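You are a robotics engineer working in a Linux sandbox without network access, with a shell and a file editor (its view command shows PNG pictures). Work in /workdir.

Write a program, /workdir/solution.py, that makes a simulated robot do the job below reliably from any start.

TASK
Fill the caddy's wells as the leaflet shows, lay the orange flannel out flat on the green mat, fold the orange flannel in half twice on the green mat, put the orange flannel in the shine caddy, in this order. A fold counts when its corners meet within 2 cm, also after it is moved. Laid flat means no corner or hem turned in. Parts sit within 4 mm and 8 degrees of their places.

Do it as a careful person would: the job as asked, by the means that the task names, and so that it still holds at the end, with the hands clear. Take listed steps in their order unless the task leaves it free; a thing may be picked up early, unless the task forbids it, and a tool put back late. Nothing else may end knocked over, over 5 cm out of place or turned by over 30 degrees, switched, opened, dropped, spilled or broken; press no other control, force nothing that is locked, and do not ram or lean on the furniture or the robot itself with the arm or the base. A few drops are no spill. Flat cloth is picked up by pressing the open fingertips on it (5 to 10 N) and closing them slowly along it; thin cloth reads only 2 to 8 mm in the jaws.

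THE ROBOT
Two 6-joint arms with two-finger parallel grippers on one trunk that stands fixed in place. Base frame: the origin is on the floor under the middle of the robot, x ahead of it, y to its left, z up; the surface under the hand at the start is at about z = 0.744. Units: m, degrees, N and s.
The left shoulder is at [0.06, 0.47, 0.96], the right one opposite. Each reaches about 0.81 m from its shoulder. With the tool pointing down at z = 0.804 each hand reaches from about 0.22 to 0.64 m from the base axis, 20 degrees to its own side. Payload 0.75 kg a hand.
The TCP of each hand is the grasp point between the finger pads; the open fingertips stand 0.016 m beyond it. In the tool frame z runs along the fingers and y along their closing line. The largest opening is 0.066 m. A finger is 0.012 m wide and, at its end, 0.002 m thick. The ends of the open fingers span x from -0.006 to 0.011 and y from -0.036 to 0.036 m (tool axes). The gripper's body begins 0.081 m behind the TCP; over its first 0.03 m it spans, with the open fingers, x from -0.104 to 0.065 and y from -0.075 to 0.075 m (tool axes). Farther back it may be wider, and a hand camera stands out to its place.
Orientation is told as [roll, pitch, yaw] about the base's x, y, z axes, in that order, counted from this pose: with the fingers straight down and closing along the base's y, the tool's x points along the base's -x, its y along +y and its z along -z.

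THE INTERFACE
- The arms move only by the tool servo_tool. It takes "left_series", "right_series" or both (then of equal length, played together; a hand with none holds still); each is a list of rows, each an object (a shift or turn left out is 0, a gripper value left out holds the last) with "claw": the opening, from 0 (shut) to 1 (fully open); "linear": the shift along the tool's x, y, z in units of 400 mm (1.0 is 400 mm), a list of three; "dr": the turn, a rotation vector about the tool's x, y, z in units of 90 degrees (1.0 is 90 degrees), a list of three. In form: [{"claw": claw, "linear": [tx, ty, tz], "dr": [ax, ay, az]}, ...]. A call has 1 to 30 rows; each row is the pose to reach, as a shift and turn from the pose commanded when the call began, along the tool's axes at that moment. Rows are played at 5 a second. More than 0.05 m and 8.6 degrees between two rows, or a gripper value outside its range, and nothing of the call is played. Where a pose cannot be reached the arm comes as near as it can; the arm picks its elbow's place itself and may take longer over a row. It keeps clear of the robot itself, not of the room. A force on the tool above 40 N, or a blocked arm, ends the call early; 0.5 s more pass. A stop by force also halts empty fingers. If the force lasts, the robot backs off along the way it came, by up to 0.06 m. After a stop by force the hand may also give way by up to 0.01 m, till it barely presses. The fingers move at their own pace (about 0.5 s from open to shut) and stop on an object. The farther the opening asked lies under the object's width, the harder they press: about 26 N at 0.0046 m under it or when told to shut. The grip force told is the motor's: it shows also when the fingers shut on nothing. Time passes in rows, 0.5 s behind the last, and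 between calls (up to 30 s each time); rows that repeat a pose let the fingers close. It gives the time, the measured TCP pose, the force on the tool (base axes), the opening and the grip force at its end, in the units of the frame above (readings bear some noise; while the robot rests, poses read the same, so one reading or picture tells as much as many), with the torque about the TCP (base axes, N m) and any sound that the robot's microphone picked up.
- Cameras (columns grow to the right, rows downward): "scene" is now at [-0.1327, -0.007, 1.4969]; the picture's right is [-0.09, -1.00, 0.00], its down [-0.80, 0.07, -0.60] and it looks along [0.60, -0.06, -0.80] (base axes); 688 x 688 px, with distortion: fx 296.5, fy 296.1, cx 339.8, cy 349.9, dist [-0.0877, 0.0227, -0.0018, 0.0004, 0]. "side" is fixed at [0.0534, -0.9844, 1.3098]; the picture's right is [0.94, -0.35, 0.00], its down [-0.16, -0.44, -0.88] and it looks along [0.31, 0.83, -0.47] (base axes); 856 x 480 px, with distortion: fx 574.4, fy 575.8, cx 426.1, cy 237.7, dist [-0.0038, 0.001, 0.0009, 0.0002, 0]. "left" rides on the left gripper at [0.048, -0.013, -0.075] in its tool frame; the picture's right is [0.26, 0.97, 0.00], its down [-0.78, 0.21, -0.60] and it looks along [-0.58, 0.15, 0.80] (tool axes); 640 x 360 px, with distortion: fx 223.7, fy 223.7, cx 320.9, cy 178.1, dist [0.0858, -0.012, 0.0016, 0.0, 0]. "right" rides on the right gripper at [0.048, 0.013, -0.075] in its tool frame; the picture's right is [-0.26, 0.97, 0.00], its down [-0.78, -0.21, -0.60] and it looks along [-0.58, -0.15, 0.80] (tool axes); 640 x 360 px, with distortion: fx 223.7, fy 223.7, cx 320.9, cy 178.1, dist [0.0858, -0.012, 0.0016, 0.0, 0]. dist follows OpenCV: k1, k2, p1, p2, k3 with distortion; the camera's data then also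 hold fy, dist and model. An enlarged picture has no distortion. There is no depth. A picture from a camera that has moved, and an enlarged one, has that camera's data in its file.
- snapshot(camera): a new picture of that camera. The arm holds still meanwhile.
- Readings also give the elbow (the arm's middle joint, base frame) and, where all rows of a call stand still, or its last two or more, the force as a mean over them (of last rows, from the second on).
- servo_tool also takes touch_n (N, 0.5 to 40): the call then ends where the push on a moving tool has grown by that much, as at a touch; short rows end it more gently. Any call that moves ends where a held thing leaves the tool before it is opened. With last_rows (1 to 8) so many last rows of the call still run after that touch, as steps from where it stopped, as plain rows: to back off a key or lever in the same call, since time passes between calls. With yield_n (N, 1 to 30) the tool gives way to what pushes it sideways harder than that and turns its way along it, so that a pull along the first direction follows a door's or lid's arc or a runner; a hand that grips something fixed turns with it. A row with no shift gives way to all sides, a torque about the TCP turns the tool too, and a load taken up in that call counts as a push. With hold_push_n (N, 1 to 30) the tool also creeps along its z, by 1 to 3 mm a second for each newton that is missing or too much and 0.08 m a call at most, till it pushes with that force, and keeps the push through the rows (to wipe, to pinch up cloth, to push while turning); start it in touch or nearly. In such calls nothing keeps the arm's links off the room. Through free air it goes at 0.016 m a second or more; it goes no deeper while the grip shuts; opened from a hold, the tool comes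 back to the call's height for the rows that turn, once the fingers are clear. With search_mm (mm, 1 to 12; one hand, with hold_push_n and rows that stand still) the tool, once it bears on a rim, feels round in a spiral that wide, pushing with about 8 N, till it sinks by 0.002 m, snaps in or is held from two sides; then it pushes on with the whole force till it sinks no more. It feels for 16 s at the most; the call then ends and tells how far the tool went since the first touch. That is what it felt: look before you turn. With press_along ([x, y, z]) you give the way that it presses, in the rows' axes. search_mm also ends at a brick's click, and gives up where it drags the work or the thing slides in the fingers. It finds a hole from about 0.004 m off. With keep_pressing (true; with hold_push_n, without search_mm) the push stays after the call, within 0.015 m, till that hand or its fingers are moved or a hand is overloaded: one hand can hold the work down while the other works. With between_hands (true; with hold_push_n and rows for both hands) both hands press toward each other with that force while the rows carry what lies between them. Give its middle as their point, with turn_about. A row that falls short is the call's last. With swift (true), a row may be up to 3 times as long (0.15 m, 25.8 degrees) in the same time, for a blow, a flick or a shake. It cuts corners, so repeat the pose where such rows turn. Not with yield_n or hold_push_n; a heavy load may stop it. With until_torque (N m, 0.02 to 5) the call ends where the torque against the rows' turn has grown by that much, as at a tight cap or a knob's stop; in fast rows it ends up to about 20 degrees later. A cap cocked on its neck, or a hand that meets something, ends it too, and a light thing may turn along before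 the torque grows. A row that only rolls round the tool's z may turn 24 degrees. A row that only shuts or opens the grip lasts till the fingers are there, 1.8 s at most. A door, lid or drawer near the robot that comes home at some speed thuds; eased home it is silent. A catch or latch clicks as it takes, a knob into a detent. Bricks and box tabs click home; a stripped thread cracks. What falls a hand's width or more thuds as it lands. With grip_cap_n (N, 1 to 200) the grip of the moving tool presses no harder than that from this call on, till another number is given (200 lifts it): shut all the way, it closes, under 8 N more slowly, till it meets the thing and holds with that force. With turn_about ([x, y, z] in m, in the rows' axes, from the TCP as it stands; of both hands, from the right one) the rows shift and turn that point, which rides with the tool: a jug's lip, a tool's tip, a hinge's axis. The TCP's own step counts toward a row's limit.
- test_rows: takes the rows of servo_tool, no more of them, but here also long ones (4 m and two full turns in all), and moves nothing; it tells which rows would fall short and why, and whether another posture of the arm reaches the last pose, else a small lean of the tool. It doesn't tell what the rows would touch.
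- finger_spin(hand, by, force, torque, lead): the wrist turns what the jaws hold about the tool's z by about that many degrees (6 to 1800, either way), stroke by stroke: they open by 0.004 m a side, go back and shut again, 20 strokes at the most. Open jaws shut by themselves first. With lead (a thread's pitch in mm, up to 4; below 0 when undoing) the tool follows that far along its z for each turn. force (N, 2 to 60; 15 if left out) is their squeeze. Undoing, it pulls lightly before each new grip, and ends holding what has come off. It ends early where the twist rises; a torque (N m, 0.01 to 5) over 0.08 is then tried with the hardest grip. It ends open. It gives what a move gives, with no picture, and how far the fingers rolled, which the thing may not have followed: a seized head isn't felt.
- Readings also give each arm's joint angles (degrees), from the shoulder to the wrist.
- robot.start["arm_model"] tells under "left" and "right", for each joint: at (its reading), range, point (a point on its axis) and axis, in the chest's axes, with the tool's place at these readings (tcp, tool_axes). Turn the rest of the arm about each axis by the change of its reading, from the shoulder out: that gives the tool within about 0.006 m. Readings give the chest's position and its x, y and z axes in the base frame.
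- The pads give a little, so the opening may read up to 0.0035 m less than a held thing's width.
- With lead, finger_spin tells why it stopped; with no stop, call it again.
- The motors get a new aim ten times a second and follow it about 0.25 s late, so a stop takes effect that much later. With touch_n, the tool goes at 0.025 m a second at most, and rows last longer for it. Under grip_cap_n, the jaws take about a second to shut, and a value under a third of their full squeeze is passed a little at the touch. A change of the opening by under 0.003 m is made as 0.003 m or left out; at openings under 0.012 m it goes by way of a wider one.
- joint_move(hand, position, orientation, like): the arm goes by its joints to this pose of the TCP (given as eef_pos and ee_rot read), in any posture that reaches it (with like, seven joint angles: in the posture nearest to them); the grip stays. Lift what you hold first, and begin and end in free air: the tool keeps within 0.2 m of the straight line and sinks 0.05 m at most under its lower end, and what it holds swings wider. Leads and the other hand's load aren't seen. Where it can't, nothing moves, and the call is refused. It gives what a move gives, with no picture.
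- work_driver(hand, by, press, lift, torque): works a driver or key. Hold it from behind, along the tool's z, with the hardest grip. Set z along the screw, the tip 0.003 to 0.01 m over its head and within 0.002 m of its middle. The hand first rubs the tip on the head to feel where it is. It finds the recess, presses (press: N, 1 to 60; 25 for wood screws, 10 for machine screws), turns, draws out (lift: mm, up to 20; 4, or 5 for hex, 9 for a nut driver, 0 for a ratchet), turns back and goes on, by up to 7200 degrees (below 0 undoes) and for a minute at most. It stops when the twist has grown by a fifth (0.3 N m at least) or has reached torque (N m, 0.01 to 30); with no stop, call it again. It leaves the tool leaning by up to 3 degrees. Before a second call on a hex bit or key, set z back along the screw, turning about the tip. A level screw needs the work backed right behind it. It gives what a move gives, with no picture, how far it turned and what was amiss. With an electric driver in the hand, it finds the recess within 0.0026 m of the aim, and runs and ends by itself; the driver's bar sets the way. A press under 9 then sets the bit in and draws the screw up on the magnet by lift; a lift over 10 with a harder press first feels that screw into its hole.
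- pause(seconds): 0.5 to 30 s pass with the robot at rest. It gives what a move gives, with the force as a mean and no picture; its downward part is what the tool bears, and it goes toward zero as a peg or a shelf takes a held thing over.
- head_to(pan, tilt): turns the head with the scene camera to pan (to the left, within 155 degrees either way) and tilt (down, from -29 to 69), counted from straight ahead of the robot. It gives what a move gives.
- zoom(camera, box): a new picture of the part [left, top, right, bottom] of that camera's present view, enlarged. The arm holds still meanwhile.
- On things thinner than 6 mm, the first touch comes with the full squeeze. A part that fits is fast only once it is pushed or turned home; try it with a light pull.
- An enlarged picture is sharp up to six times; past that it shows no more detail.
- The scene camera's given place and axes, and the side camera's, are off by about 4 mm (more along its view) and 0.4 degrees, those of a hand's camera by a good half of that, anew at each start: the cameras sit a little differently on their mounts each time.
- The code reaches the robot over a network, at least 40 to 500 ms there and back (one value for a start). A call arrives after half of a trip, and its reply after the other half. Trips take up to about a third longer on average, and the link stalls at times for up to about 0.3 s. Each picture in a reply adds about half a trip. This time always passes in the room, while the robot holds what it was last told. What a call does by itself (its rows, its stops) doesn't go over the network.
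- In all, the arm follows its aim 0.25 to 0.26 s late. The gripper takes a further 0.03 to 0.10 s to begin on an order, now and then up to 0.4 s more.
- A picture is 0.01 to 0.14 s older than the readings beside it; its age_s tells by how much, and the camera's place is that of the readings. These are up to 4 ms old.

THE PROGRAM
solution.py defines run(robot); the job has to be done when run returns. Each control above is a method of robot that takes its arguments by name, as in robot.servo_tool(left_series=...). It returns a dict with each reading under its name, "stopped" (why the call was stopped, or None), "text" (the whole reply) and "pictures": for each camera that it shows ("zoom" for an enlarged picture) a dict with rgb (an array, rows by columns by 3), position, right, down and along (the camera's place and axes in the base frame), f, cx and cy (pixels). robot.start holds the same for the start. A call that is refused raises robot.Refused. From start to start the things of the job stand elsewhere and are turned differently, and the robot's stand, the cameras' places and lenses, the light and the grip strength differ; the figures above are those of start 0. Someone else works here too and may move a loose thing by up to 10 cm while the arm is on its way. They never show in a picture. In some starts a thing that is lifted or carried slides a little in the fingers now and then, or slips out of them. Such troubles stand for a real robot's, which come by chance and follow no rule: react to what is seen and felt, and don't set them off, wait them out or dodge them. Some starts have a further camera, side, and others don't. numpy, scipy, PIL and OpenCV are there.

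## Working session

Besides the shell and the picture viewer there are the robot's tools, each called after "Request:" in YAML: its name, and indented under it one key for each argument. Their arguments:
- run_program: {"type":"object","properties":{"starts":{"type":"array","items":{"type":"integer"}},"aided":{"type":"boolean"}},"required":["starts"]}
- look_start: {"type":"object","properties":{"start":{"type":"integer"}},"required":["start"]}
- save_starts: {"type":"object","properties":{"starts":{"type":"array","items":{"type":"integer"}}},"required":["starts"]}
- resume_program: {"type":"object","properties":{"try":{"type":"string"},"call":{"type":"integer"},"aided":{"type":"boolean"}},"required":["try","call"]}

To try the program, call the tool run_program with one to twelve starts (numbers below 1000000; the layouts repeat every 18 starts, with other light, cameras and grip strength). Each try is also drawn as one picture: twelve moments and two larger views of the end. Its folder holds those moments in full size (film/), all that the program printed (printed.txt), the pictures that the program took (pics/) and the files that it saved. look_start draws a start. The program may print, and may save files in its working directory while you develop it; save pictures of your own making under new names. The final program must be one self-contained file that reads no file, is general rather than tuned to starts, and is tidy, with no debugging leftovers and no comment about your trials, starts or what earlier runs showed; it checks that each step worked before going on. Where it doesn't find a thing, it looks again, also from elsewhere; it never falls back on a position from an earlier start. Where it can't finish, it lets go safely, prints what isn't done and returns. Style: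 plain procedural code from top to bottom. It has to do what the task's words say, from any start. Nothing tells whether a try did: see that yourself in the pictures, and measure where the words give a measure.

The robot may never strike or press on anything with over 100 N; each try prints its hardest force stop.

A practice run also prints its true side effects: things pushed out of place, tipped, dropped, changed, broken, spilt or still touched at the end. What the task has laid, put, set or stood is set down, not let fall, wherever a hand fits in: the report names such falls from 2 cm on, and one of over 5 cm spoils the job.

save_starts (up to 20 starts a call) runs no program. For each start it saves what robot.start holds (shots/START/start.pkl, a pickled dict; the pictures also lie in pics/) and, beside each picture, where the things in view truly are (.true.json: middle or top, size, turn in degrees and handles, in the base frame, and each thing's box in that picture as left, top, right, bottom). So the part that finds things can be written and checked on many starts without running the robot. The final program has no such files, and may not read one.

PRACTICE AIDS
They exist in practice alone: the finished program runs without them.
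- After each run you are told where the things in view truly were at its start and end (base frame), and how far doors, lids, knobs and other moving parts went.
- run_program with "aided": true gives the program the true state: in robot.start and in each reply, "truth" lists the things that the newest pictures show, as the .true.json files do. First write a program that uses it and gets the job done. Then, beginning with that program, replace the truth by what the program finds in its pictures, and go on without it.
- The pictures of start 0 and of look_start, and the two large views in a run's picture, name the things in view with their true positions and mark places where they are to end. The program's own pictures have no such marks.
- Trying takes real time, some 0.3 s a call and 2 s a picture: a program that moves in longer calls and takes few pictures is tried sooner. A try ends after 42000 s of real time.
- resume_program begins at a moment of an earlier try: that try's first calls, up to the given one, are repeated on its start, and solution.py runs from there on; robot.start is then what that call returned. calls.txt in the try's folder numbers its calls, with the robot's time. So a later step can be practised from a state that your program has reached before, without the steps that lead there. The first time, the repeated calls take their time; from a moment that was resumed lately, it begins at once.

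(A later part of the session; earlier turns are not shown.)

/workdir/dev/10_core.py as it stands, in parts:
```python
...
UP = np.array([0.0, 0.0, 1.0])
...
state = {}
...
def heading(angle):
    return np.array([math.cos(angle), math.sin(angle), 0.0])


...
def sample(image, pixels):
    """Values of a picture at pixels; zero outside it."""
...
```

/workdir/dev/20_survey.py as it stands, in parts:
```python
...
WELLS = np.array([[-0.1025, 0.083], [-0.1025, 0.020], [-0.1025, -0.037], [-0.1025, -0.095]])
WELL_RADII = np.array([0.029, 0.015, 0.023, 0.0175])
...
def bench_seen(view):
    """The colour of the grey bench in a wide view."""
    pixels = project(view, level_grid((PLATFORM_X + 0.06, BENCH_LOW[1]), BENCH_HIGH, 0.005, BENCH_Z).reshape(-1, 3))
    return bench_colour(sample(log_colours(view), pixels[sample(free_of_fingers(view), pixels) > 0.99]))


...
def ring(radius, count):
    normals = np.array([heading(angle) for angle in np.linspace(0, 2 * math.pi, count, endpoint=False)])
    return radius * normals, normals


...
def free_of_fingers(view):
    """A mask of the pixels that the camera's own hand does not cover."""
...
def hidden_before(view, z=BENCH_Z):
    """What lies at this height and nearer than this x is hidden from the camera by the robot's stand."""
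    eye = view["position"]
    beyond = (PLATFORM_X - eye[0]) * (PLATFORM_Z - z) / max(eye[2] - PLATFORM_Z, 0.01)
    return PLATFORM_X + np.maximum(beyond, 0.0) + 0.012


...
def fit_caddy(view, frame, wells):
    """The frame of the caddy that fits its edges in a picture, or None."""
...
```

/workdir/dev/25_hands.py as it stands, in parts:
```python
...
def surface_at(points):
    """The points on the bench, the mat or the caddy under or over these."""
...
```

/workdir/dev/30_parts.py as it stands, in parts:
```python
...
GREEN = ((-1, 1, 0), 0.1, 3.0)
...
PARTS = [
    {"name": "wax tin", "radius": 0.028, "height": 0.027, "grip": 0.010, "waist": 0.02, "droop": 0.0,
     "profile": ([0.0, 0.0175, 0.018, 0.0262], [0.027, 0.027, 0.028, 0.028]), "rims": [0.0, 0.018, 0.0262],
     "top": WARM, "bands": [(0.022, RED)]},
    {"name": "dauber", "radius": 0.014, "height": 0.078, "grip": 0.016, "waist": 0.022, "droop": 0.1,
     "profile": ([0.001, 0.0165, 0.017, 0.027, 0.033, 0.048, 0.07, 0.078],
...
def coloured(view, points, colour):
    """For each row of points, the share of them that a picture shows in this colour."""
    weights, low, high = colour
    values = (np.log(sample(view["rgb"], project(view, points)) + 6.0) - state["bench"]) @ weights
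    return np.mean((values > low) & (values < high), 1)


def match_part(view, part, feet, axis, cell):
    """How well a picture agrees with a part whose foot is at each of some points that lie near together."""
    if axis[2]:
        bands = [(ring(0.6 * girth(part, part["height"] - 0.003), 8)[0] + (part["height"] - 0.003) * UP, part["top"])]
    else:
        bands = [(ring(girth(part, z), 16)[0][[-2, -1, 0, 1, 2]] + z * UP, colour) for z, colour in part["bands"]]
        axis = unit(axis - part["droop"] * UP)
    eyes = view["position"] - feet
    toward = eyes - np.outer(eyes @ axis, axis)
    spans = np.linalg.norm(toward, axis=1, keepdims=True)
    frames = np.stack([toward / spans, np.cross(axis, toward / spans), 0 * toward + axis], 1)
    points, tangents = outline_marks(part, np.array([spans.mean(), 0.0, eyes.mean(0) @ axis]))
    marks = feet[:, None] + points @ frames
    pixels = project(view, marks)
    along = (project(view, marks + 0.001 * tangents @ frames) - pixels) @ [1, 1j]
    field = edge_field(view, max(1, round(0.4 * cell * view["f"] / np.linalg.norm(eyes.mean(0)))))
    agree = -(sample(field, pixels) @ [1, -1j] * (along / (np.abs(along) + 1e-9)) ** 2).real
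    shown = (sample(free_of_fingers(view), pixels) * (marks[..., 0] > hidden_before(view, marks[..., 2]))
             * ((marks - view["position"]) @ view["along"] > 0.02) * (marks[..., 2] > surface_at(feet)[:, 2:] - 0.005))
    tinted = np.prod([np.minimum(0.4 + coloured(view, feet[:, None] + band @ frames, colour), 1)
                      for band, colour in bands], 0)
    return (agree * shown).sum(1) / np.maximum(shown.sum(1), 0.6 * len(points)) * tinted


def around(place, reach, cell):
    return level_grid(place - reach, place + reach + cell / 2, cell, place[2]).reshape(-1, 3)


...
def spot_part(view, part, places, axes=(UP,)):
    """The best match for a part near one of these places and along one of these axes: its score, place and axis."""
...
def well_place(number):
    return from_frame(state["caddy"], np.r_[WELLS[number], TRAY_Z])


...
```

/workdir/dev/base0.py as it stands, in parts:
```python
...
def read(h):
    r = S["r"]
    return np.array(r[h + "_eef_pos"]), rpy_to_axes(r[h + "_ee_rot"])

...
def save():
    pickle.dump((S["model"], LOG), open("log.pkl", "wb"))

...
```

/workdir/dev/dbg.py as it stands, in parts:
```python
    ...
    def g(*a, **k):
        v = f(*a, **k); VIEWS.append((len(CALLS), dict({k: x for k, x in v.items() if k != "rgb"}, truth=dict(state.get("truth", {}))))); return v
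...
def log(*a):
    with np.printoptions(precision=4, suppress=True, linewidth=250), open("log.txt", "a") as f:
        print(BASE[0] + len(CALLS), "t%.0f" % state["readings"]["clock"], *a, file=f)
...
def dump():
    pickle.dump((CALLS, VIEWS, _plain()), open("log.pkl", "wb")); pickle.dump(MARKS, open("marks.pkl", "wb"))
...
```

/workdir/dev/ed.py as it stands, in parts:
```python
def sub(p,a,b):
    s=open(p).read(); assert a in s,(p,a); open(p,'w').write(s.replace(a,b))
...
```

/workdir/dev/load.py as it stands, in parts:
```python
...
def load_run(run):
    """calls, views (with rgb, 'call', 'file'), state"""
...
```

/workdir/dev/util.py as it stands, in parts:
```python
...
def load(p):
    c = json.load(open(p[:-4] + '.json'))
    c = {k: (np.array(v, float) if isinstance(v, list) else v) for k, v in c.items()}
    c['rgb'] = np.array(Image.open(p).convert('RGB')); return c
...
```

```bash
cd /workdir && cat dev/load.py; cat > dev/t110.py <<'EOF'
# all insertion tries: which part, slide, depth reached, force, offset of the final true place from the aimed one
import glob, re, sys, numpy as np
names=["wax tin","dauber","cream jar","edge dye bottle"]
rows={n:[] for n in names}
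for f in sorted(glob.glob("runs/*/log.txt")):
    run=f.split("/")[1]
    if int(run[:3])<int(sys.argv[1]): continue
    part=None; held=None; well=None; over=None
    for l in open(f):
        m=re.search(r"CLOSE right (.*?) \d\.\d\d",l)
        if m: part=m[1]
        if " HELD " in l: held=l.split("HELD")[1].strip()
        if " WELL [" in l: well=l.split("WELL")[1].strip()
        m=re.search(r"tried (-?[\d.]+) right .* miss \[(.*?)\].* F \[(.*?)\]",l)
        if m and part: rows[part].append((run,float(m[1]),m[2],float(m[3].split(",")[2]),held,well))
for n in names:
    r=rows[n]; bad=[x for x in r if x[1]<=0.004 or x[3]>=9]
    print(n,len(r),"bad",len(bad))
for x in rows["wax tin"]:
    if x[1]<=0.0042 or x[3]>=8 or "start11" in x[0]: print(x)
EOF
python3 dev/t110.py 60
```

```text
import glob, pickle, json, os, sys
for _f in sorted(glob.glob('/workdir/dev/[1-8][0-9]_*.py')): exec(compile(open(_f).read(), _f, 'exec'))
from PIL import Image
np.set_printoptions(precision=4, suppress=True, linewidth=220)
def saveim(p, a): Image.fromarray(np.clip(a, 0, 255).astype(np.uint8)).save(p)
def load_run(run):
    """calls, views (with rgb, 'call', 'file'), state"""
    calls, views, st = pickle.load(open(run + '/log.pkl', 'rb'))
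    fs = [f for f in sorted(glob.glob(run + '/pics/*.png'), key=lambda f: int(os.path.basename(f).split('_')[0])) if not os.path.basename(f).startswith('000')]
    out = []; fs = fs[len(fs) - len(views):]
    for (k, v), f in zip(views, fs):
        v = dict(v); v['rgb'] = np.array(Image.open(f).convert('RGB')); v['call'] = k; v['file'] = f; v.pop('colours', None); out.append(v)
    assert len(fs) == len(views), (len(fs), len(views))
    return calls, out, st
def truth_of(start):
    return {t['name']: t for t in json.load(open(f'/workdir/shots/{start % 18}/pics/000_scene.true.json'))['things']}
def num(run): return int(run.rstrip('/').split('start')[-1])
def tool_view(v):
    return placed(v, v['mount'][0], v['mount'][1])
def replay_aims(calls):
    """commanded pose per hand after each call (valid while no stops)"""
    aim={}; out=[]
    for name,args,rep in calls:
        if name=='joint_move':
            aim[args['hand']]=(np.array(args['position']),Rotation.from_euler('xyz',args['orientation'],degrees=True).as_matrix()@FINGERS_DOWN)
        if name=='servo_tool':
            for h in HANDS:
                if h+'_series' in args and h in aim:
                    r=args[h+'_series'][-1]; p,R=aim[h]
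                    aim[h]=(p+R@np.array(r.get('linear',[0,0,0]))*.4, R@turn(np.array(r.get('dr',[0,0,0]))*math.pi/2))
                    if rep['stopped'] or 'hold_push_n' in args: aim.pop(h)
        out.append(dict(aim))
    return out
def rep_pose(rep,h):
    return np.array(rep[h+'_eef_pos']),Rotation.from_euler('xyz',rep[h+'_ee_rot'],degrees=True).as_matrix()@FINGERS_DOWN
def jac(h,q):
    p,R=pose_of(h,q); J=np.zeros((6,6))
    for i in range(6):
        p2,R2=pose_of(h,q+np.eye(6)[i]*1e-5); J[:3,i]=(p2-p)/1e-5; J[3:,i]=turn_between(R,R2)/1e-5
    return J
def at_view(calls, v):
    state['readings'] = [c[2] for c in calls[:v['call']] if 'left_eef_pos' in c[2]][-1]
wax tin 183 bad 29
dauber 168 bad 51
cream jar 163 bad 20
edge dye bottle 162 bad 25
('071_start11', 0.0023, '1.5 2.8 2.2', 8.4, '0.000 0.82 0.82 0.0539', '[-0.4069  0.4413  0.    ] 44')
('071_start11', 0.0029, '-1.4 -0.3  1.6', 13.2, '-0.001 0.79 0.79 0.0539', '[-0.2807  0.79    0.    ] 44')
('071_start11', 0.0036, '1.3 1.6 0.9', 5.6, '-0.001 0.82 0.82 0.0539', '[-0.3225  0.6493  0.    ] 45')
('071_start11', 0.0048, ' 0.5  2.3 -0.2', 4.0, '-0.003 0.79 0.79 0.0541', '[-0.1877  0.5959  0.    ] 46')
('071_start12', 0.0048, '-1.4 -0.7 -0.4', 10.9, '-0.002 0.76 0.76 0.0536', '[-0.8402  0.2873  0.    ] 43')
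('071_start7', 0.0049, '-2.4 -0.6 -0.5', 14.4, '0.000 0.32 0.32 0.0527', '[0.4014 0.7677 0.    ] 40')
('072_start11', 0.0034, ' 2.8 -0.2  1.1', 4.5, '-0.003 0.88 0.73 [-0.6 -0.9 -0. ] 0.0537', '[-0.3065  0.5962  0.    ] 45')
('072_start11', 0.0043, '-0.5 -1.9  0.2', 8.9, '0.000 0.84 0.77 [-0.  -0.4 -0. ] 0.0537', '[-0.2299  0.6349  0.    ] 45')
('072_start12', 0.0036, ' 1.2 -0.3  0.9', 12.8, '-0.001 0.88 0.81 [-0.4 -0.3  0. ] 0.0536', '[-0.6699  0.393   0.    ] 43')
('075_start12', 0.0044, '-1.5 -0.8  0.1', 11.5, '-0.001 0.86 0.81 [-0.2 -0.1 -0. ] 0.0536', '[-0.5975  0.0596  0.    ] 44')
('075_start14', 0.004, '1.  1.  0.5', 6.8, '0.004 0.84 0.83 [ 0.7 -0.5  0.1] 0.0534', '[ 0.5352 -0.5981  0.    ] 30')
('075_start16', 0.0038, '-1.5 -1.   0.7', 9.0, '0.008 0.83 0.77 [ 1.4 -0.2 -0. ] 0.0535', '[-0.2834  0.1033  0.    ] 43')
('075_start19', 0.0041, '-0.8  0.6  0.4', 5.8, '0.004 0.84 0.80 [ 0.5  0.1 -0. ] 0.0543', '[-0.1467  0.7143  0.    ] 40')
('075_start26', 0.0042, '-0.7 -0.5  0.3', 7.4, '0.004 0.79 0.70 [ 1.2 -0.4 -0. ] 0.0542', '[0.0183 0.4259 0.    ] 43')
('075_start31', 0.0042, '-0.5  0.4  0.3', 2.5, '0.000 0.86 0.79 [-0.4 -0.2  0. ] 0.0536', '[-0.2175 -0.0161  0.    ] 47')
('076_start11', 0.0044, '-1.4 -1.   0. ', 8.1, '0.000 0.86 0.77 [0. 0. 0.] 0.0537', '[-0.2898  0.6351  0.    ] 46')
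('076_start22', 0.0036, '-1.6  0.4  0.9', 7.2, '0.000 0.78 0.81 [-1. -0.  0.] 0.054', '[-0.1721  0.6971  0.    ] 46')
('076_start26', 0.0042, '0.6 0.1 0.3', 3.5, '0.010 0.81 0.52 [ 2.2 -0.5 -0. ] 0.0542', '[-0.0214  0.6019  0.    ] 43')
('076_start31', 0.0053, '-0.5  0.1 -0.8', 8.0, '0.001 0.86 0.79 [ 0.  -0.6 -0. ] 0.0544', '[-0.1456  0.292   0.    ] 44')
('076_start35', 0.0029, '-1.1  0.7  1.7', 6.3, '0.000 0.81 0.79 [-0.2 -0.1  0. ] 0.0542', '[ 0.4447  0.5764 -0.    ] 47')
('093_start11', 0.0052, '-1.9 -1.6 -0.7', 7.5, '-0.001 0.87 0.75 [-0.2 -0.2 -0. ] 0.0542', '[-0.1731  0.6945  0.    ] 45')
('093_start9', 0.0039, ' 1.7 -0.4  0.6', 2.9, '0.002 0.89 0.84 [ 0.5 -0.2 -0. ] 0.0546', '[-0.1801  0.3709  0.    ] 45')
('100_start11', 0.0041, '-1.7 -1.4  0.3', 6.9, '-0.003 0.81 0.70 [-0.9 -0.1 -0. ] 0.0539', '[-0.2771  0.8074  0.    ] 45')
('100_start7', 0.0051, '-1.5 -1.6 -0.6', 8.8, '-0.001 0.84 0.75 [-0.1 -0.3 -0. ] 0.0536', '[0.5579 0.8004 0.    ] 40')
('100_start9', 0.0023, '2.2 1.3 2.2', 6.6, '0.001 0.89 0.85 [ 0.4 -0.3 -0. ] 0.0545', '[0.0954 0.3189 0.    ] 43')
('101_start11', 0.0063, '-1.7 -1.1 -1.8', 3.1, '0.024 0.84 0.77 [0. 0. 0.] 0.0547', '[-0.1094  0.453   0.    ] 39')
('101_start12', 0.0045, '-0.5  0.8  0. ', 10.1, '-0.002 0.86 0.77 [-0.9  0.   0. ] 0.0536', '[-0.6096  0.1497  0.    ] 44')
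('101_start19', 0.0041, ' 0.7 -1.1  0.4', 1.5, '-0.001 0.84 0.83 [-0.4 -0.4  0. ] 0.054', '[-0.3467  0.4868  0.    ] 46')
('101_start5', 0.004, '-0.2  0.8  0.5', 2.5, '0.009 0.84 0.68 [ 2.5 -0.3 -0. ] 0.0542', '[-0.3071  0.326   0.    ] 43')
('107_start11', 0.0036, '1.3 1.1 0.9', 3.8, '0.000 0.87 0.76 [ 0.2 -0.5  0. ] 0.0541', '[-0.3131  0.5052  0.    ] 44')
('107_start11', 0.0033, '-0.8 -0.1  1.2', 8.0, '0.005 0.83 0.73 [0.4 0.7 0. ] 0.0541', '[-0.283  0.622  0.   ] 43')
('107_start11', 0.0041, '-1.2 -0.2  0.4', 8.9, '-0.001 0.89 0.78 [-0.2 -0.2  0. ] 0.0537', '[-0.3237  0.7322  0.    ] 47')
('109_start35', 0.0047, '-0.7 -0.7 -0.2', 8.0, '0.000 0.83 0.79 [-0.2 -0.3 -0. ] 0.0538', '[0.6078 0.4667 0.    ] 47')
('110_start22', 0.0037, '-0.6  0.2  0.8', 7.0, '-0.001 0.70 0.73 [-1.6  0.1 -0. ] 0.0542', '[-0.3742  0.4211  0.    ] 46')
('110_start22', 0.0042, ' 1.1 -0.4  0.3', 3.0, '-0.001 0.78 0.75 [-1.4 -0.6  0. ] 0.0532', '[-0.2674  0.5535  0.    ] 46')
('110_start9', 0.0028, '1.5 0.6 1.7', 5.1, '0.004 0.85 0.81 [ 0.9 -0.1 -0. ] 0.0546', '[0.0265 0.2446 0.    ] 47')
('110_start9', 0.0022, '0.8 1.5 2.3', 7.4, '0.001 0.86 0.84 [ 0.4 -0.3 -0. ] 0.0545', '[0.0188 0.4622 0.    ] 45')
('111_start1', 0.0036, '2.  0.1 0.9', 2.5, '-0.001 0.80 0.81 [-1. -0.  0.] 0.0541', '[-0.1729  0.3338  0.    ] 48')
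('111_start12', 0.005, ' 0.3 -0.7 -0.5', 13.1, '-0.001 0.87 0.81 [-0.6 -0.1 -0. ] 0.0541', '[-0.7621  0.3023  0.    ] 43')
('111_start31', 0.0034, '-1.4 -0.6  1.1', 11.9, '0.002 0.80 0.79 [ 0.7 -0.2 -0. ] 0.0536', '[-0.2086  0.1645  0.    ] 44')
('111_start31', 0.0038, '-0.   0.5  0.7', 2.1, '0.007 0.82 0.80 [ 0.9 -0.1 -0. ] 0.0544', '[-0.0978  0.2144  0.    ] 44')
('111_start31', 0.0042, '-2.1 -0.5  0.3', 7.9, '0.006 0.80 0.77 [ 0.9 -0.1  0. ] 0.0536', '[-0.34    0.0732  0.    ] 46')
('111_start35', 0.0042, '-1.  -0.   0.3', 7.7, '0.000 0.81 0.78 [-0.1  0.2 -0. ] 0.0538', '[0.4652 0.391  0.    ] 47')
('119_start11', 0.0038, '-0.7 -1.6  0.7', 7.5, '0.000 0.86 0.77 [ 0.2 -0.2  0. ] 0.0542', '[-0.3544  0.735   0.    ] 46')
('119_start11', 0.0023, '-0.8 -1.3  2.2', 10.3, '0.004 0.82 0.74 [ 0.9 -0.2 -0. ] 0.0541', '[-0.3877  0.5103  0.    ] 44')
('119_start11', 0.0023, '-0.9 -0.7  2.2', 11.2, '-0.001 0.87 0.77 [ 0.1 -0.5 -0. ] 0.0541', '[-0.4151  0.4449  0.    ] 44')
('119_start11', 0.0021, '1.5 0.9 2.5', 12.8, '0.006 0.83 0.70 [ 1.2 -0.6  0. ] 0.0539', '[-0.1478  0.6779  0.    ] 43')
```

```bash
cd /workdir && awk '$1>=172 && $1<=262' runs/119_start11/log.txt | grep -v "SEEN wax tin 0" | cut -c1-190; python3 - <<'EOF'
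exec(open('/workdir/dev/load.py').read())
calls,views,st=load_run('runs/119_start11')
ims=[]
for v in views:
    if 176<=v['call']<=246:
        t=v['truth']; print(v['call'],v.get('hand','scene'),v['rgb'].shape,t['wax tin']['centre'],t['wax tin']['tilt'],t['caddy']['top'],t['caddy'].get('turn'), os.path.basename(v['file']))
EOF
```

```text
172 t223 tried 0.0021 right [ 0.329  -0.2205  0.7803] miss [1.5 0.9 2.5] [ 0.4 -0.4 -0. ] F [-0.5, -0.5, 12.8] w 0.0539 29.5
172 t223 seated 0.0021 right [ 0.329  -0.2205  0.7803] miss [1.5 0.9 2.5] [ 0.4 -0.4 -0. ] F [-0.5, -0.5, 12.8] w 0.0539 29.5
177 t229 STOPPED servo_tool stopped in row 4 (right hand): the held thing left the tool; the commanded pose is now the measured one
183 t236 WELLS [] [('0.39', array([-6.,  5.])), ('0.26', array([-8.,  5.])), ('0.11', array([-9.,  7.])), ('0.16', array([-4.,  2.]))]
183 t236 MARK wells4
183 t236 LEANING 0.53 [0.0023 0.0202 0.0235] 0
186 t242 LEANING 0.62 [-0.0015  0.017   0.0223] 0
199 t272 WELLS [] [('0.35', array([-3.,  2.])), ('0.29', array([-9.,  7.])), ('0.03', array([ 5., -5.])), ('0.15', array([-5.,  5.]))]
199 t272 MARK wells5
202 t272 SEEN wax tin 1 0.24 [ 0.2946 -0.3665  0.759 ] [0. 0. 1.] [0.309, -0.22, 0.767] 87
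202 t272 SEEN wax tin 1 0.65 [ 0.3036 -0.2173  0.74  ] [0.1392 0.9903 0.    ] [0.309, -0.22, 0.767] 87
202 t272 STAND UP right -0.6108652381980153 0
205 t297 CLOSE right wax tin 0.64 [ 0.3044 -0.2179  0.74  ] [0.1392 0.9903 0.    ] [0.309, -0.22, 0.767]
207 t299 CLOSE right wax tin 0.61 [ 0.3183 -0.2199  0.74  ] [0.1045 0.9945 0.    ] [0.309, -0.22, 0.767]
214 t306 gripped right [ 0.3211 -0.2031  0.7761] miss [1.3 2.8 2.5] [ 0.6 -0.3 -0.2] F [-1.5, -1.7, 0.6] w 0.0541 29.3
215 t308 STOPPED servo_tool stopped in row 5 (right hand): the held thing left the tool; the commanded pose is now the measured one
215 t308 TIPPED 90.0 1.9
221 t317 WELLS [] [('0.36', array([-3.,  2.])), ('0.30', array([-9.,  7.])), ('0.03', array([ 2., -2.])), ('0.15', array([-5.,  4.]))]
221 t317 MARK wells6
224 t317 SEEN wax tin 1 0.52 [ 0.2801 -0.2066  0.74  ] [0. 0. 1.] [0.282, -0.208, 0.768] 87
224 t317 WELL GRIP 0.0 36.30886703438814
227 t334 CLOSE right wax tin 0.21 [ 0.2896 -0.196   0.74  ] [0. 0. 1.] [0.282, -0.208, 0.768]
233 t341 WELLS [] [('0.35', array([-3.,  2.])), ('0.31', array([-9.,  7.])), ('0.03', array([ 0., -2.])), ('0.14', array([-5.,  4.]))]
233 t341 MARK wells7
236 t341 SEEN wax tin 1 0.23 [ 0.2954 -0.367   0.759 ] [0. 0. 1.] [0.282, -0.208, 0.768] 87
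236 t341 SEEN wax tin 1 0.84 [ 0.2772 -0.2055  0.74  ] [-0.809   0.5878  0.    ] [0.282, -0.208, 0.768] 87
236 t341 STAND UP right 0.0 0
239 t369 CLOSE right wax tin 0.50 [ 0.2773 -0.2052  0.74  ] [-0.829   0.5592  0.    ] [0.282, -0.208, 0.768]
245 t378 WELLS [] [('0.35', array([-3.,  2.])), ('0.30', array([-9.,  7.])), ('0.10', array([-9.,  7.])), ('0.13', array([-5.,  4.]))]
245 t378 MARK wells8
248 t378 SEEN wax tin 1 0.25 [ 0.2934 -0.3664  0.759 ] [0. 0. 1.] [0.282, -0.208, 0.768] 87
248 t378 SEEN wax tin 1 0.84 [ 0.2772 -0.2054  0.74  ] [-0.809   0.5878  0.    ] [0.282, -0.208, 0.768] 87
248 t378 STAND UP right 0.0 0
251 t404 CLOSE right wax tin 0.51 [ 0.2772 -0.2053  0.74  ] [-0.829   0.5592  0.    ] [0.282, -0.208, 0.768]
257 t414 WELLS [] [('0.35', array([-3.,  2.])), ('0.29', array([-9.,  6.])), ('0.10', array([-9.,  7.])), ('0.15', array([-5.,  5.]))]
257 t414 MARK wells9
260 t414 SEEN wax tin 1 0.24 [ 0.2931 -0.3662  0.759 ] [0. 0. 1.] [0.282, -0.208, 0.768] 87
260 t414 SEEN wax tin 1 0.84 [ 0.2772 -0.2055  0.74  ] [-0.809   0.5878  0.    ] [0.282, -0.208, 0.768] 87
260 t414 STAND UP right 0.0 0
182 scene (688, 688, 3) [0.329, -0.205, 0.773] 0 [0.475, -0.31, 0.746] None 212_scene.png
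183 scene (688, 688, 3) [0.329, -0.205, 0.773] 0 [0.475, -0.31, 0.746] None 213_zoom.png
186 right (360, 640, 3) [0.329, -0.205, 0.773] 0 [0.475, -0.31, 0.746] None 216_right.png
198 scene (688, 688, 3) [0.309, -0.22, 0.767] 87 [0.479, -0.344, 0.746] None 230_scene.png
199 scene (688, 688, 3) [0.309, -0.22, 0.767] 87 [0.479, -0.344, 0.746] None 231_zoom.png
200 scene (688, 688, 3) [0.309, -0.22, 0.767] 87 [0.479, -0.344, 0.746] None 232_scene.png
201 scene (688, 688, 3) [0.309, -0.22, 0.767] 87 [0.479, -0.344, 0.746] None 233_zoom.png
202 scene (688, 688, 3) [0.309, -0.22, 0.767] 87 [0.479, -0.344, 0.746] None 234_zoom.png
205 right (360, 640, 3) [0.309, -0.22, 0.767] 87 [0.479, -0.344, 0.746] None 238_right.png
207 right (360, 640, 3) [0.309, -0.22, 0.767] 87 [0.479, -0.344, 0.746] None 240_right.png
220 scene (688, 688, 3) [0.282, -0.208, 0.768] 87 [0.479, -0.344, 0.746] None 254_scene.png
221 scene (688, 688, 3) [0.282, -0.208, 0.768] 87 [0.479, -0.344, 0.746] None 255_zoom.png
222 scene (688, 688, 3) [0.282, -0.208, 0.768] 87 [0.479, -0.344, 0.746] None 256_scene.png
223 scene (688, 688, 3) [0.282, -0.208, 0.768] 87 [0.479, -0.344, 0.746] None 257_zoom.png
224 scene (688, 688, 3) [0.282, -0.208, 0.768] 87 [0.479, -0.344, 0.746] None 258_zoom.png
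227 right (360, 640, 3) [0.282, -0.208, 0.768] 87 [0.479, -0.344, 0.746] None 262_right.png
232 scene (688, 688, 3) [0.282, -0.208, 0.768] 87 [0.479, -0.344, 0.746] None 267_scene.png
233 scene (688, 688, 3) [0.282, -0.208, 0.768] 87 [0.479, -0.344, 0.746] None 268_zoom.png
234 scene (688, 688, 3) [0.282, -0.208, 0.768] 87 [0.479, -0.344, 0.746] None 269_scene.png
235 scene (688, 688, 3) [0.282, -0.208, 0.768] 87 [0.479, -0.344, 0.746] None 270_zoom.png
236 scene (688, 688, 3) [0.282, -0.208, 0.768] 87 [0.479, -0.344, 0.746] None 271_zoom.png
239 right (360, 640, 3) [0.282, -0.208, 0.768] 87 [0.479, -0.344, 0.746] None 275_right.png
244 scene (688, 688, 3) [0.282, -0.208, 0.768] 87 [0.479, -0.344, 0.746] None 280_scene.png
245 scene (688, 688, 3) [0.282, -0.208, 0.768] 87 [0.479, -0.344, 0.746] None 281_zoom.png
246 scene (688, 688, 3) [0.282, -0.208, 0.768] 87 [0.479, -0.344, 0.746] None 282_scene.png
```

```bash
cd /workdir && python3 - <<'EOF'
from PIL import Image
d='runs/119_start11/pics/'
fs=['213_zoom.png','216_right.png','231_zoom.png','275_right.png']
W=Image.new('RGB',(1140,800))
W.paste(Image.open(d+fs[0]).crop((50,250,550,650)),(0,0))
W.paste(Image.open(d+fs[1]),(500,0))
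W.paste(Image.open(d+fs[2]).crop((0,288,500,688)),(0,400))
W.paste(Image.open(d+fs[3]),(500,400))
W.save('pics/m.png')
EOF
python3 - <<'EOF'
exec(open('/workdir/dev/load.py').read())
calls,views,st=load_run('/workdir/runs/119_start11')
for k in range(173,197):
    n,a,r=calls[k]
    if n=='servo_tool' and 'right_series' in a: print(k+1,len(a['right_series']),r['right_eef_pos'],r['right_ee_rot'],r['right_wrist_force'],r['right_grip_width'],r['stopped'], re.findall(r'sound.*',r['text']))
EOF
```

```text
175 1 [0.3354, -0.2258, 0.8821] [1.2, 0.3, 40.8] [2.0, 1.5, -5.1] 0.0539 None []
176 1 [0.3354, -0.2257, 0.8822] [1.2, 0.3, 40.8] [1.9, 1.7, -4.4] 0.0539 None []
177 4 [0.3295, -0.2316, 0.8097] [1.0, 2.1, 40.4] [-2.0, -1.9, -0.2] 0.0 stopped in row 4 (right hand): the held thing left the tool; the commanded pose is now the measured one []
178 2 [0.3299, -0.2316, 0.8098] [1.0, 2.0, 40.5] [-1.4, -2.1, 0.2] 0.066 None []
179 3 [0.3314, -0.2302, 0.8528] [1.0, 1.7, 40.5] [0.3, -0.6, -4.8] 0.066 None []
181 17 [0.2892, -0.6242, 1.0557] [1.7, 0.8, -36.0] [4.8, -3.7, 1.7] 0.066 None []
184 1 [0.2889, -0.624, 1.0556] [1.8, 0.9, -36.1] [4.8, -3.5, 1.9] 0.066 None []
185 12 [0.339, -0.2088, 0.862] [0.3, 1.6, -8.3] [-5.1, -4.7, 0.8] 0.066 None []
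187 13 [0.3325, -0.2153, 0.7723] [0.3, 1.3, -7.5] [1.2, 3.3, 3.6] 0.066 None []
188 3 [0.3325, -0.2163, 0.7708] [0.1, 1.4, -7.4] [-1.5, 1.1, 3.7] 0.0588 None []
189 5 [0.3341, -0.2262, 0.7739] [0.5, 1.3, -7.8] [4.9, 7.2, -4.8] 0.0588 None []
190 1 [0.3396, -0.231, 0.7737] [0.1, 1.2, -8.7] [-5.8, -1.7, 1.5] 0.0587 None []
191 1 [0.3402, -0.2312, 0.773] [0.0, 1.2, -8.9] [1.9, 2.2, 3.8] 0.0587 None []
192 1 [0.3358, -0.2329, 0.771] [-0.2, 1.6, -8.6] [6.1, 4.6, -4.9] 0.0587 None []
193 3 [0.3338, -0.2338, 0.7712] [-0.3, 1.6, -7.4] [3.0, 3.8, -5.4] 0.0406 None []
194 2 [0.3339, -0.2334, 0.7711] [-0.1, 1.6, -7.7] [4.2, 3.3, -4.1] 0.0656 None []
195 6 [0.3364, -0.2306, 0.8517] [0.1, 1.6, -7.5] [-0.4, -0.1, -5.8] 0.0656 None []
197 21 [0.2905, -0.6224, 1.0557] [1.7, 1.2, -35.9] [4.5, -3.8, 2.6] 0.0656 None []
```

View /workdir/pics/m.png

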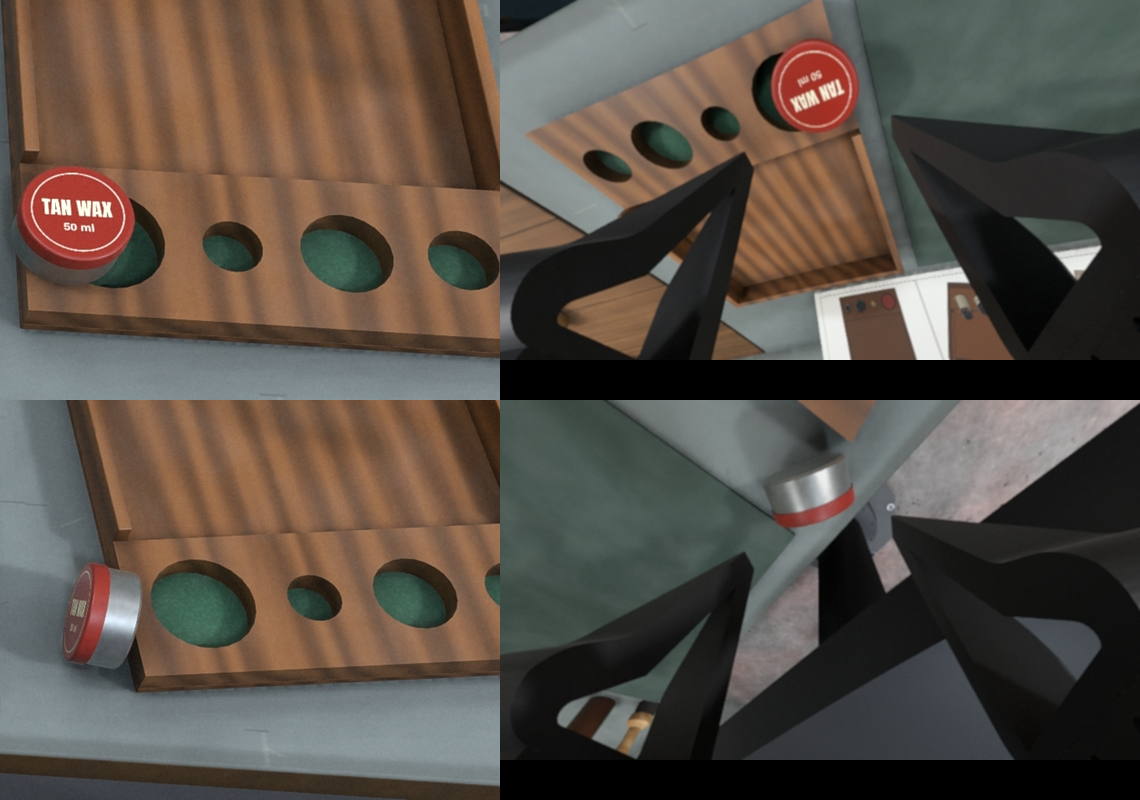

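```bash
cd /workdir && cat > dev/t111.py <<'EOF'
# collects the pictures of look_at_wells with truth
exec(open('/workdir/dev/load.py').read())
data=[]
for d in sorted(glob.glob('runs/*_start*')):
    if int(d[5:8])<70 or not os.path.exists(d+'/log.pkl'): continue
    lines=[l for l in open(d+'/log.txt') if ' WELLS ' in l]
    if not lines: continue
    calls,views,st=pickle.load(open(d+'/log.pkl','rb'))
    fs=[f for f in sorted(glob.glob(d+'/pics/*.png'),key=lambda f:int(os.path.basename(f).split('_')[0])) if not os.path.basename(f).startswith('000')]
    if len(fs)<len(views): continue
    fs=fs[len(fs)-len(views):]
    first=open(d+'/log.txt').readline()
    base=int(first.split()[0]) if 'RESTORED' in first else 0
    at={k+base:i for i,(k,v) in enumerate(views)}
    for l in lines:
        i=at.get(int(l.split()[0]))
        if i is None: continue
        data.append(dict(run=d,call=int(l.split()[0]),view={k:x for k,x in views[i][1].items() if k!='colours' and isinstance(k,str)},file=fs[i],wide={k:x for k,x in views[i-1][1].items() if k!='colours' and isinstance(k,str)},wfile=fs[i-1],mat=st['mat'],line=l))
print(len(data))
out=[]
for e in data:
    try:
        w=dict(e['wide'],rgb=np.array(Image.open(e['wfile']).convert('RGB'))); v=dict(e['view'],rgb=np.array(Image.open(e['file']).convert('RGB')))
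        e['bench']=bench_seen(w)
        t=e['view']['truth']['caddy']; g=e['view']['truth']['green mat']
        rough=np.r_[np.array(t['top'][:2])+e['mat'][:2]-g['top'][:2]-0.04*heading(math.radians(t['yaw']+90 if 'yaw' in t else 0))[:2],math.radians(t['yaw']+90 if 'yaw' in t else 0)]
        e['caddy']=fit_caddy(v,rough,[])
        if e['caddy'] is not None: out.append(e)
    except Exception as x: print(e['run'],x)
print(len(out), out[0]['view']['truth']['caddy'])
pickle.dump(out,open('dev/wells.pkl','wb'))
EOF
time python3 dev/t111.py; grep -n "def surface_at" -A12 dev/25_hands.py; cat dev/25_hands.py
```

```text
360
360 {'name': 'caddy', 'top': [0.525, -0.46, 0.746], 'size': [0.23, 0.195], 'yaw': -90.0}
36:def surface_at(points):
37-    """The points on the bench, the mat or the caddy under or over these."""
38-    points = np.array(points, float)
39-    in_caddy = to_frame(state["caddy"], points)[..., :2]
40-    on_mat = np.all(np.abs(to_frame(state["mat"], points)[..., :2]) < MAT_HALF + 0.01, -1)
41-    points[..., 2] = np.where(np.all(np.abs(in_caddy) < CADDY_HALF, -1),
42-                              np.where(in_caddy[..., 0] < DECK_BACK, DECK_Z, TRAY_Z), np.where(on_mat, MAT_Z, BENCH_Z))
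43-    return points
44-
45-
46-def is_free(hand, position, axes, width=0.05):
47-    """Whether a pose is within reach, with a little to spare, and clear of bench, robot's stand and leaflet."""
48-    if not within_reach(hand, position + 0.012 * outward(hand, position) - 0.01 * UP, axes):


# ---------------------------------------------------------------- placing the fingertips

# Points that enclose the gripper's body, the housing on its front and the camera on its back, in tool axes.
HAND_HULL = np.array([[x, y, z] for x in (-0.035, 0.035) for y in (-0.075, 0.075) for z in (-0.075, -0.15)]
                     + [[x, y, z] for x, z in ((-0.104, -0.081), (-0.13, -0.11), (-0.11, -0.15), (0.068, -0.06))
                        for y in (-0.028, 0.028)])


def tips_at(point, axes):
    return point - axes @ FINGERTIP, axes


def tips_of(hand):
    position, axes = hand_pose(hand)
    return position + axes @ FINGERTIP


def shifted(pose, shift):
    return pose[0] + shift, pose[1]


def level(vector):
    return unit(at_height(vector, 0.0))


def other(hand):
    return HANDS[hand == "left"]


def nearer_first(point):
    return sorted(HANDS, key=lambda hand: np.linalg.norm(point - SHOULDER[hand]))


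def surface_at(points):
    """The points on the bench, the mat or the caddy under or over these."""
    points = np.array(points, float)
    in_caddy = to_frame(state["caddy"], points)[..., :2]
    on_mat = np.all(np.abs(to_frame(state["mat"], points)[..., :2]) < MAT_HALF + 0.01, -1)
    points[..., 2] = np.where(np.all(np.abs(in_caddy) < CADDY_HALF, -1),
                              np.where(in_caddy[..., 0] < DECK_BACK, DECK_Z, TRAY_Z), np.where(on_mat, MAT_Z, BENCH_Z))
    return points


def is_free(hand, position, axes, width=0.05):
    """Whether a pose is within reach, with a little to spare, and clear of bench, robot's stand and leaflet."""
    if not within_reach(hand, position + 0.012 * outward(hand, position) - 0.01 * UP, axes):
        return False
    fingers = [[x * (0.008 + 0.3 * rise), y * (width / 2 + 0.004 + 0.55 * rise), TIP - rise]
               for rise in np.arange(0.036, 0.08, 0.006) for x in (1, -1) for y in (1, -1)]
    shape = np.r_[HAND_HULL, fingers]
    aim = motor_aim(hand, readings_for(hand, position, axes), 0.0)
    hull = position + shape @ axes.T
    both = np.r_[hull, aim[0] + shape @ aim[1].T]
    beyond = to_frame(state["mat"], hull)[:, 0] - MAT_HALF - 0.5 * (hull[:, 2] - BENCH_Z)
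    return bool(hull[:, 2].min() > MAT_Z + 0.006 and not np.any((both[:, 0] < PLATFORM_X) & (both[:, 2] < PLATFORM_Z + 0.005))
                and not np.any((beyond > 0) & (hull[:, 2] < 1.03) & (hull[:, 1] < state["mat"][1] + 0.13)))


def leaning(hand, point, facing, toward, leans, tilt=np.zeros(3)):
    """The first free pose with the fingertips at a point, among those that lean toward a direction by these degrees."""
    for lean in leans:
        pose = tips_at(point, tool_axes(facing, np.radians(lean * toward + tilt)))
        if is_free(hand, *pose):
            return pose
    return None


def carrying(hand, point, facing, tilt=np.zeros(3), least=0):
    """A free pose with the fingertips at a point, or as near it as there is one, leaning no more than it must."""
    home = at_height(SHOULDER[hand] + 0.35 * heading(-0.7 * SIDE[hand]), max(point[2], 0.9))
    for share in np.linspace(0, 1, 41):
        place = point + share * (home - point)
        pose = (leaning(hand, place, facing, outward(hand, place), range(least, 75, 2), tilt)
                or leaning(hand, place, facing, -heading(0), range(3, 31, 3), tilt))
        if pose is not None:
            return pose
    raise Trouble("a place is out of reach")


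def apart(poses):
    """Whether the two hands are clear of each other in these poses."""
    hulls = [poses[hand][0] + HAND_HULL @ poses[hand][1].T for hand in HANDS]
    ways = np.array([heading(angle) + slope * UP for angle in np.arange(0, 6.3, 0.1) for slope in (-0.4, -0.2, 0, 0.2, 0.4)]).T
    return bool(np.any((hulls[0] @ ways).min(0) > (hulls[1] @ ways).max(0)))


def side_by_side(wanted):
    """Poses of both hands, each for a point, a facing and a tilt. They lean outward till they are clear of each other."""
    for least in range(0, 50, 6):
        poses = {hand: carrying(hand, *wanted[hand], least) for hand in HANDS}
        if apart(poses):
            break
    return poses


def go(poses, shift=np.zeros(3), **options):
    return follow({hand: [shifted(pose, shift)] for hand, pose in poses.items()}, **options)


def goals(hands):
    return {hand: state["goal"][hand] for hand in hands}


def approach(poses, height=0.07):
    """Brings hands from where they are to a height over their poses, keeping well above the bench."""
    paths = {}
    for hand, pose in poses.items():
        above = shifted(pose, height * UP)
        on_way = blend(hand, state["goal"][hand], above, 0.6, True)
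        paths[hand] = [(at_height(on_way[0], max(on_way[0][2], 0.93)), on_way[1]), above]
    follow(paths, step=0.045, swing=True)


def push_down(hands, push):
    """The options of a call in which the hands press straight down."""
    down = np.zeros(3)
    for hand in hands:
        high, low = (pose_of(hand, readings_for(hand, *shifted(state["goal"][hand], z * UP))) for z in (0.0, -0.01))
        down += unit(low[0] - high[0]) @ state["aim"][hand][1]
    return {"hold_push_n": push, "press_along": unit(down).tolist()}


def pitched(facing, pitch):
    return tool_axes(facing, pitch * heading(facing))


def facing_of(hand):
    return attitude(state["goal"][hand][1])[0]


def held_point(hand):
    position, axes = state["goal"][hand]
    return position + axes @ FINGERTIP
real	0m34.634s
user	0m31.659s
sys	0m2.111s
```

```bash
cd /workdir && cat dev/ed.py; cp dev/30_parts.py dev/old_parts20.py && python3 - <<'EOF'
exec(open('/workdir/dev/ed.py').read())
sub('dev/30_parts.py','''    shown = (sample(free_of_fingers(view), pixels) * (marks[..., 0] > hidden_before(view, marks[..., 2]))
             * ((marks - view["position"]) @ view["along"] > 0.02) * (marks[..., 2] > surface_at(feet)[:, 2:] - 0.005))
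''','''    above = marks[..., 2] > surface_at(feet)[:, 2:] - 0.005
    shown = (sample(free_of_fingers(view), pixels) * (marks[..., 0] > hidden_before(view, marks[..., 2]))
             * ((marks - view["position"]) @ view["along"] > 0.02) * above)
''')
sub('dev/30_parts.py','np.maximum(shown.sum(1), 0.6 * len(points)) * tinted','np.maximum(shown.sum(1), 0.6 * above.sum(1) + 1) * tinted')
EOF
cat > dev/t112.py <<'EOF'
exec(open('/workdir/dev/load.py').read())
def log(*a): pass
data=pickle.load(open('dev/wells.pkl','rb'))
rows=[]
for e in data:
    v=dict(e['view'],rgb=np.array(Image.open(e['file']).convert('RGB')))
    state.update(bench=e['bench'],caddy=e['caddy'],mat=e['mat'])
    t=v['truth']; off=np.r_[e['mat'][:2]-t['green mat']['top'][:2],0]
    for k,p in enumerate(PARTS):
        s,place,_=spot_part(v,p,around(well_place(k),0.006,0.002))
        green=coloured(v,[well_place(k)+0.007*UP+ring(0.3*WELL_RADII[k],12)[0]],GREEN)[0]
        if p['name'] in t:
            c=np.array(t[p['name']]['centre'])+off; d=c-well_place(k)-p['height']/2*UP; tilt=t[p['name']]['tilt']
        else: d=np.ones(3); tilt=0
        rows.append((e['run'],e['call'],k,s,np.linalg.norm(place-well_place(k)),green,np.linalg.norm(d[:2]),d[2],tilt))
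pickle.dump(rows,open('dev/wellrows.pkl','wb'))
for k in range(4):
    r=[x for x in rows if x[2]==k]
    inn=[x for x in r if x[6]<0.006 and abs(x[7])<0.003 and x[8]<8]; out=[x for x in r if x not in inn]
    print(k,'in',len(inn),'lowest',[(x[0][5:],round(x[3],2),round(1000*x[4]),round(x[5],1)) for x in sorted(inn,key=lambda x:x[3])[:4]],'maxd %.1f'%(1000*max(x[4] for x in inn)),'max green %.1f'%max(x[5] for x in inn))
    print('  out',len(out),'highest',[(x[0][5:],round(x[3],2),round(1000*x[4]),round(x[5],1),round(1000*x[6]),round(1000*x[7]),x[8]) for x in sorted(out,key=lambda x:-x[3])[:5]])
    print('  out no green',[(x[0][5:],round(x[3],2),round(1000*x[4]),round(x[5],1),round(1000*x[6]),round(1000*x[7]),x[8]) for x in sorted(out,key=lambda x:-x[3]) if x[5]<0.5][:6], sum(x[5]<0.5 for x in out))
EOF
time python3 dev/t112.py | sed 's/np.float64//g'
```

```text
def sub(p,a,b):
    s=open(p).read(); assert a in s,(p,a); open(p,'w').write(s.replace(a,b))
def between(p,a,b,new):
    s=open(p).read(); i=s.index(a); j=s.index(b,i) if b else len(s); open(p,'w').write(s[:i]+new+s[j:])
0 in 256 lowest [('119_start14', (0.49), 1, (0.0)), ('119_start14', (0.49), 1, (0.0)), ('110_start14', (0.57), 1, (0.0)), ('110_start14', (0.59), 2, (0.0))] maxd 5.4 max green 0.0
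  out 104 highest [('119_start11', (0.39), 9, (0.0), 23, 14, 0), ('119_start11', (0.37), 4, (1.0), 85, 9, 87), ('119_start11', (0.36), 4, (1.0), 85, 9, 87), ('111_start31', (0.36), 4, (1.0), 319, -2, 0), ('109_start3', (0.36), 5, (1.0), 612, -6, 0)]
  out no green [('119_start11', (0.39), 9, (0.0), 23, 14, 0)] 1
1 in 194 lowest [('110_start14', (0.58), 1, (0.0)), ('119_start14', (0.6), 1, (0.0)), ('119_start14', (0.6), 1, (0.0)), ('112_start14', (0.61), 1, (0.0))] maxd 2.3 max green 0.0
  out 166 highest [('119_start3', (0.33), 11, (1.0), 530, -6, 0), ('112_start3', (0.33), 11, (1.0), 530, -6, 0), ('110_start3', (0.33), 11, (1.0), 529, -6, 0), ('109_start3', (0.32), 11, (1.0), 529, -6, 0), ('111_start3', (0.32), 11, (1.0), 530, -6, 0)]
  out no green [('111_start26', (0.19), 9, (0.0), 17, 0, 35)] 1
2 in 126 lowest [('112_start14', (0.74), 2, (0.0)), ('110_start14', (0.75), 2, (0.0)), ('110_start14', (0.79), 2, (0.0)), ('111_start14', (0.8), 2, (0.0))] maxd 3.8 max green 0.0
  out 234 highest [('119_start14', (0.17), 12, (1.0), 836, -6, 0), ('109_start14', (0.17), 12, (1.0), 831, -6, 0), ('119_start14', (0.17), 12, (1.0), 836, -6, 0), ('112_start14', (0.15), 11, (1.0), 828, -6, 0), ('111_start14', (0.14), 11, (1.0), 828, -6, 0)]
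  out no green [] 0
3 in 66 lowest [('109_start9', (0.68), 3, (0.0)), ('112_start9', (0.71), 3, (0.0)), ('111_start9', (0.71), 2, (0.0)), ('119_start1', (0.71), 2, (0.0))] maxd 3.3 max green 0.0
  out 294 highest [('112_start12', (0.8), 2, (0.0), 6, 0, 0), ('112_start3', (0.22), 5, (1.0), 880, -6, 0), ('119_start3', (0.21), 5, (1.0), 882, -6, 0), ('109_start31', (0.21), 5, (1.0), 656, -6, 0), ('112_start1', (0.21), 10, (1.0), 712, -6, 0)]
  out no green [('112_start12', (0.8), 2, (0.0), 6, 0, 0), ('110_start26', (0.17), 9, (0.0), 25, -7, 90)] 2
real	0m42.717s
user	0m39.694s
sys	0m2.466s
```

```bash
cd /workdir && cat dev/t102.py; echo; cat dev/t100.py; echo; cat dev/t101.py
```

```text
# top_corner against truth, in the packet's frame (n2 = toward the fold-2 hem, n1 = toward the open side), relative to L1
exec(open('dev/load.py').read())
def log(*a): pass
def remap(v):
    T=v['truth']['orange flannel']; m=np.array(T['centre']); m[2]=CLOTH_Z
    return describe(map_flannel(v,m-.17,m+.17))
def layers(views):
    """order of own corners: L1..L4"""
    c0=[v for v in views if v.get('tag','').startswith('look round')][-1]; c0=np.array(c0['truth']['orange flannel']['own_corners'])
    far=np.argsort(-c0[:,0]); A=far[:2][np.argsort(c0[far[:2],1])]; B=far[2:][np.argsort(c0[far[2:],1])]
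    return [A[0],B[0],B[1],A[1]]
if __name__=='__main__' and sys.argv[0].endswith('t102.py'):
  for run in sys.argv[1:]:
    calls,views,st=load_run(run); state.update(st); o=layers(views); print(run)
    vs=[v for v in views if v.get('tag','').startswith('look')]
    cut=[i for i,v in enumerate(vs) if 'second' in v['tag']]
    if not cut: continue
    for v in vs[cut[-1]:]:
        if 'laid' in v['tag']: continue
        f=remap(v); c=np.array(v['truth']['orange flannel']['own_corners'])[o]+np.r_[st['mat'][:2]-v['truth']['green mat']['top'][:2],0]
        k=np.linalg.norm(f['box']-c.mean(0),axis=1).argmin(); b=f['box']
        n2=level(b[k]-b[(k+1)%4]); n1=np.cross(UP,n2); R=np.array([n2,n1,UP]).T
        rel=lambda p:'(%3.0f %3.0f %2.0f)'%tuple(1000*(p-c[0])@R)
        print('  %-9s'%v['tag'][5:14],'z%.0f'%(1000*c[0,2]-744),*[rel(p) for p in c[1:]],'max %2.0f'%(1000*max(np.linalg.norm(a-b) for a in c for b in c)),'| top',rel(top_corner(f,k,.007))[:8],'box',rel(b[k])[:8],'gap %.0f'%(1000*f['gaps'][k]))

# rectified packet views: t100.py tags(comma) mm_per_px half_size runs...
exec(open('dev/load.py').read())
tags=sys.argv[1].split(','); cell=float(sys.argv[2])/1000; w=float(sys.argv[3]); cols=[]
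for run in sys.argv[4:]:
    calls,views,st=load_run(run)
    vs=[v for v in views if v.get('tag','').startswith('look')]
    ims=[]
    for t in tags:
        v=[v for v in vs if v['tag'][5:].startswith(t)]
        n=int(2*w/cell)-1
        if not v: ims.append(np.zeros((n,n,3),np.uint8)); continue
        v=v[-1]; T=v['truth']['orange flannel']; off=np.r_[st['mat'][:2]-v['truth']['green mat']['top'][:2],0]
        c=np.array(T['own_corners'])+off; mid=(np.array(T['centre'])+off)[:2] if w>.07 else c.mean(0)[:2]
        g=level_grid(mid-w,mid+w,cell,CLOTH_Z+.004)[:n,:n]
        im=np.ascontiguousarray(sample(v['rgb'],project(v,g))[::-1,::-1])
        for p in c:
            p=p+(p-v['position'])*(p[2]-CLOTH_Z-.004)/(v['position'][2]-p[2])
            q=(g[-1,-1]-p)/cell; cv2.circle(im,(int(q[1]),int(q[0])),1,(0,255,255),-1)
        cv2.putText(im,'%d %s'%(num(run),t),(2,10),0,.4,(255,255,0),1,cv2.LINE_AA); ims.append(im)
    cols.append(np.vstack(ims))
n=min(len(cols),int(1800/cols[0].shape[1])); cols+=[cols[0]*0]*(-len(cols)%n)
saveim('pics/m.png',np.vstack([np.hstack(cols[i:i+n]) for i in range(0,len(cols),n)]))

# raw crops round the true corners: t101.py tags(comma) half_size px runs...
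exec(open('dev/load.py').read())
tags=sys.argv[1].split(','); w=float(sys.argv[2]); n=int(sys.argv[3]); cols=[]
for run in sys.argv[4:]:
    calls,views,st=load_run(run); state.update(st); ims=[]
    for t in tags:
        v=[v for v in views if v.get('tag','').startswith(t)]
        if not v: ims.append(np.zeros((n,n,3),np.uint8)); continue
        v=v[-1]; T=v['truth']['orange flannel']; off=np.r_[st['mat'][:2]-v['truth']['green mat']['top'][:2],0]
        c=np.array(T['own_corners'])+off
        mid=c.mean(0) if np.ptp(c[:,0])<.1 else c[np.argsort(c[:,0])[:2]].mean(0)
        p=project(v,mid); r=w*v['f']/np.linalg.norm(mid-v['position']); s=n/2/r
        M=np.array([[s,0,n/2-s*p[0]],[0,s,n/2-s*p[1]]]); im=cv2.warpAffine(v['rgb'],M,(n,n),flags=cv2.INTER_CUBIC)
        for q in project(v,c): cv2.circle(im,tuple(int(a) for a in M@np.r_[q,1]),2,(0,255,255),-1)
        cv2.putText(im,'%d %s'%(num(run),t),(2,10),0,.4,(255,255,0),1,cv2.LINE_AA); ims.append(im)
    cols.append(np.vstack(ims))
k=min(len(cols),int(1800/n)); cols+=[cols[0]*0]*(-len(cols)%k)
saveim('pics/m.png',np.vstack([np.hstack(cols[i:i+k]) for i in range(0,len(cols),k)]))
```

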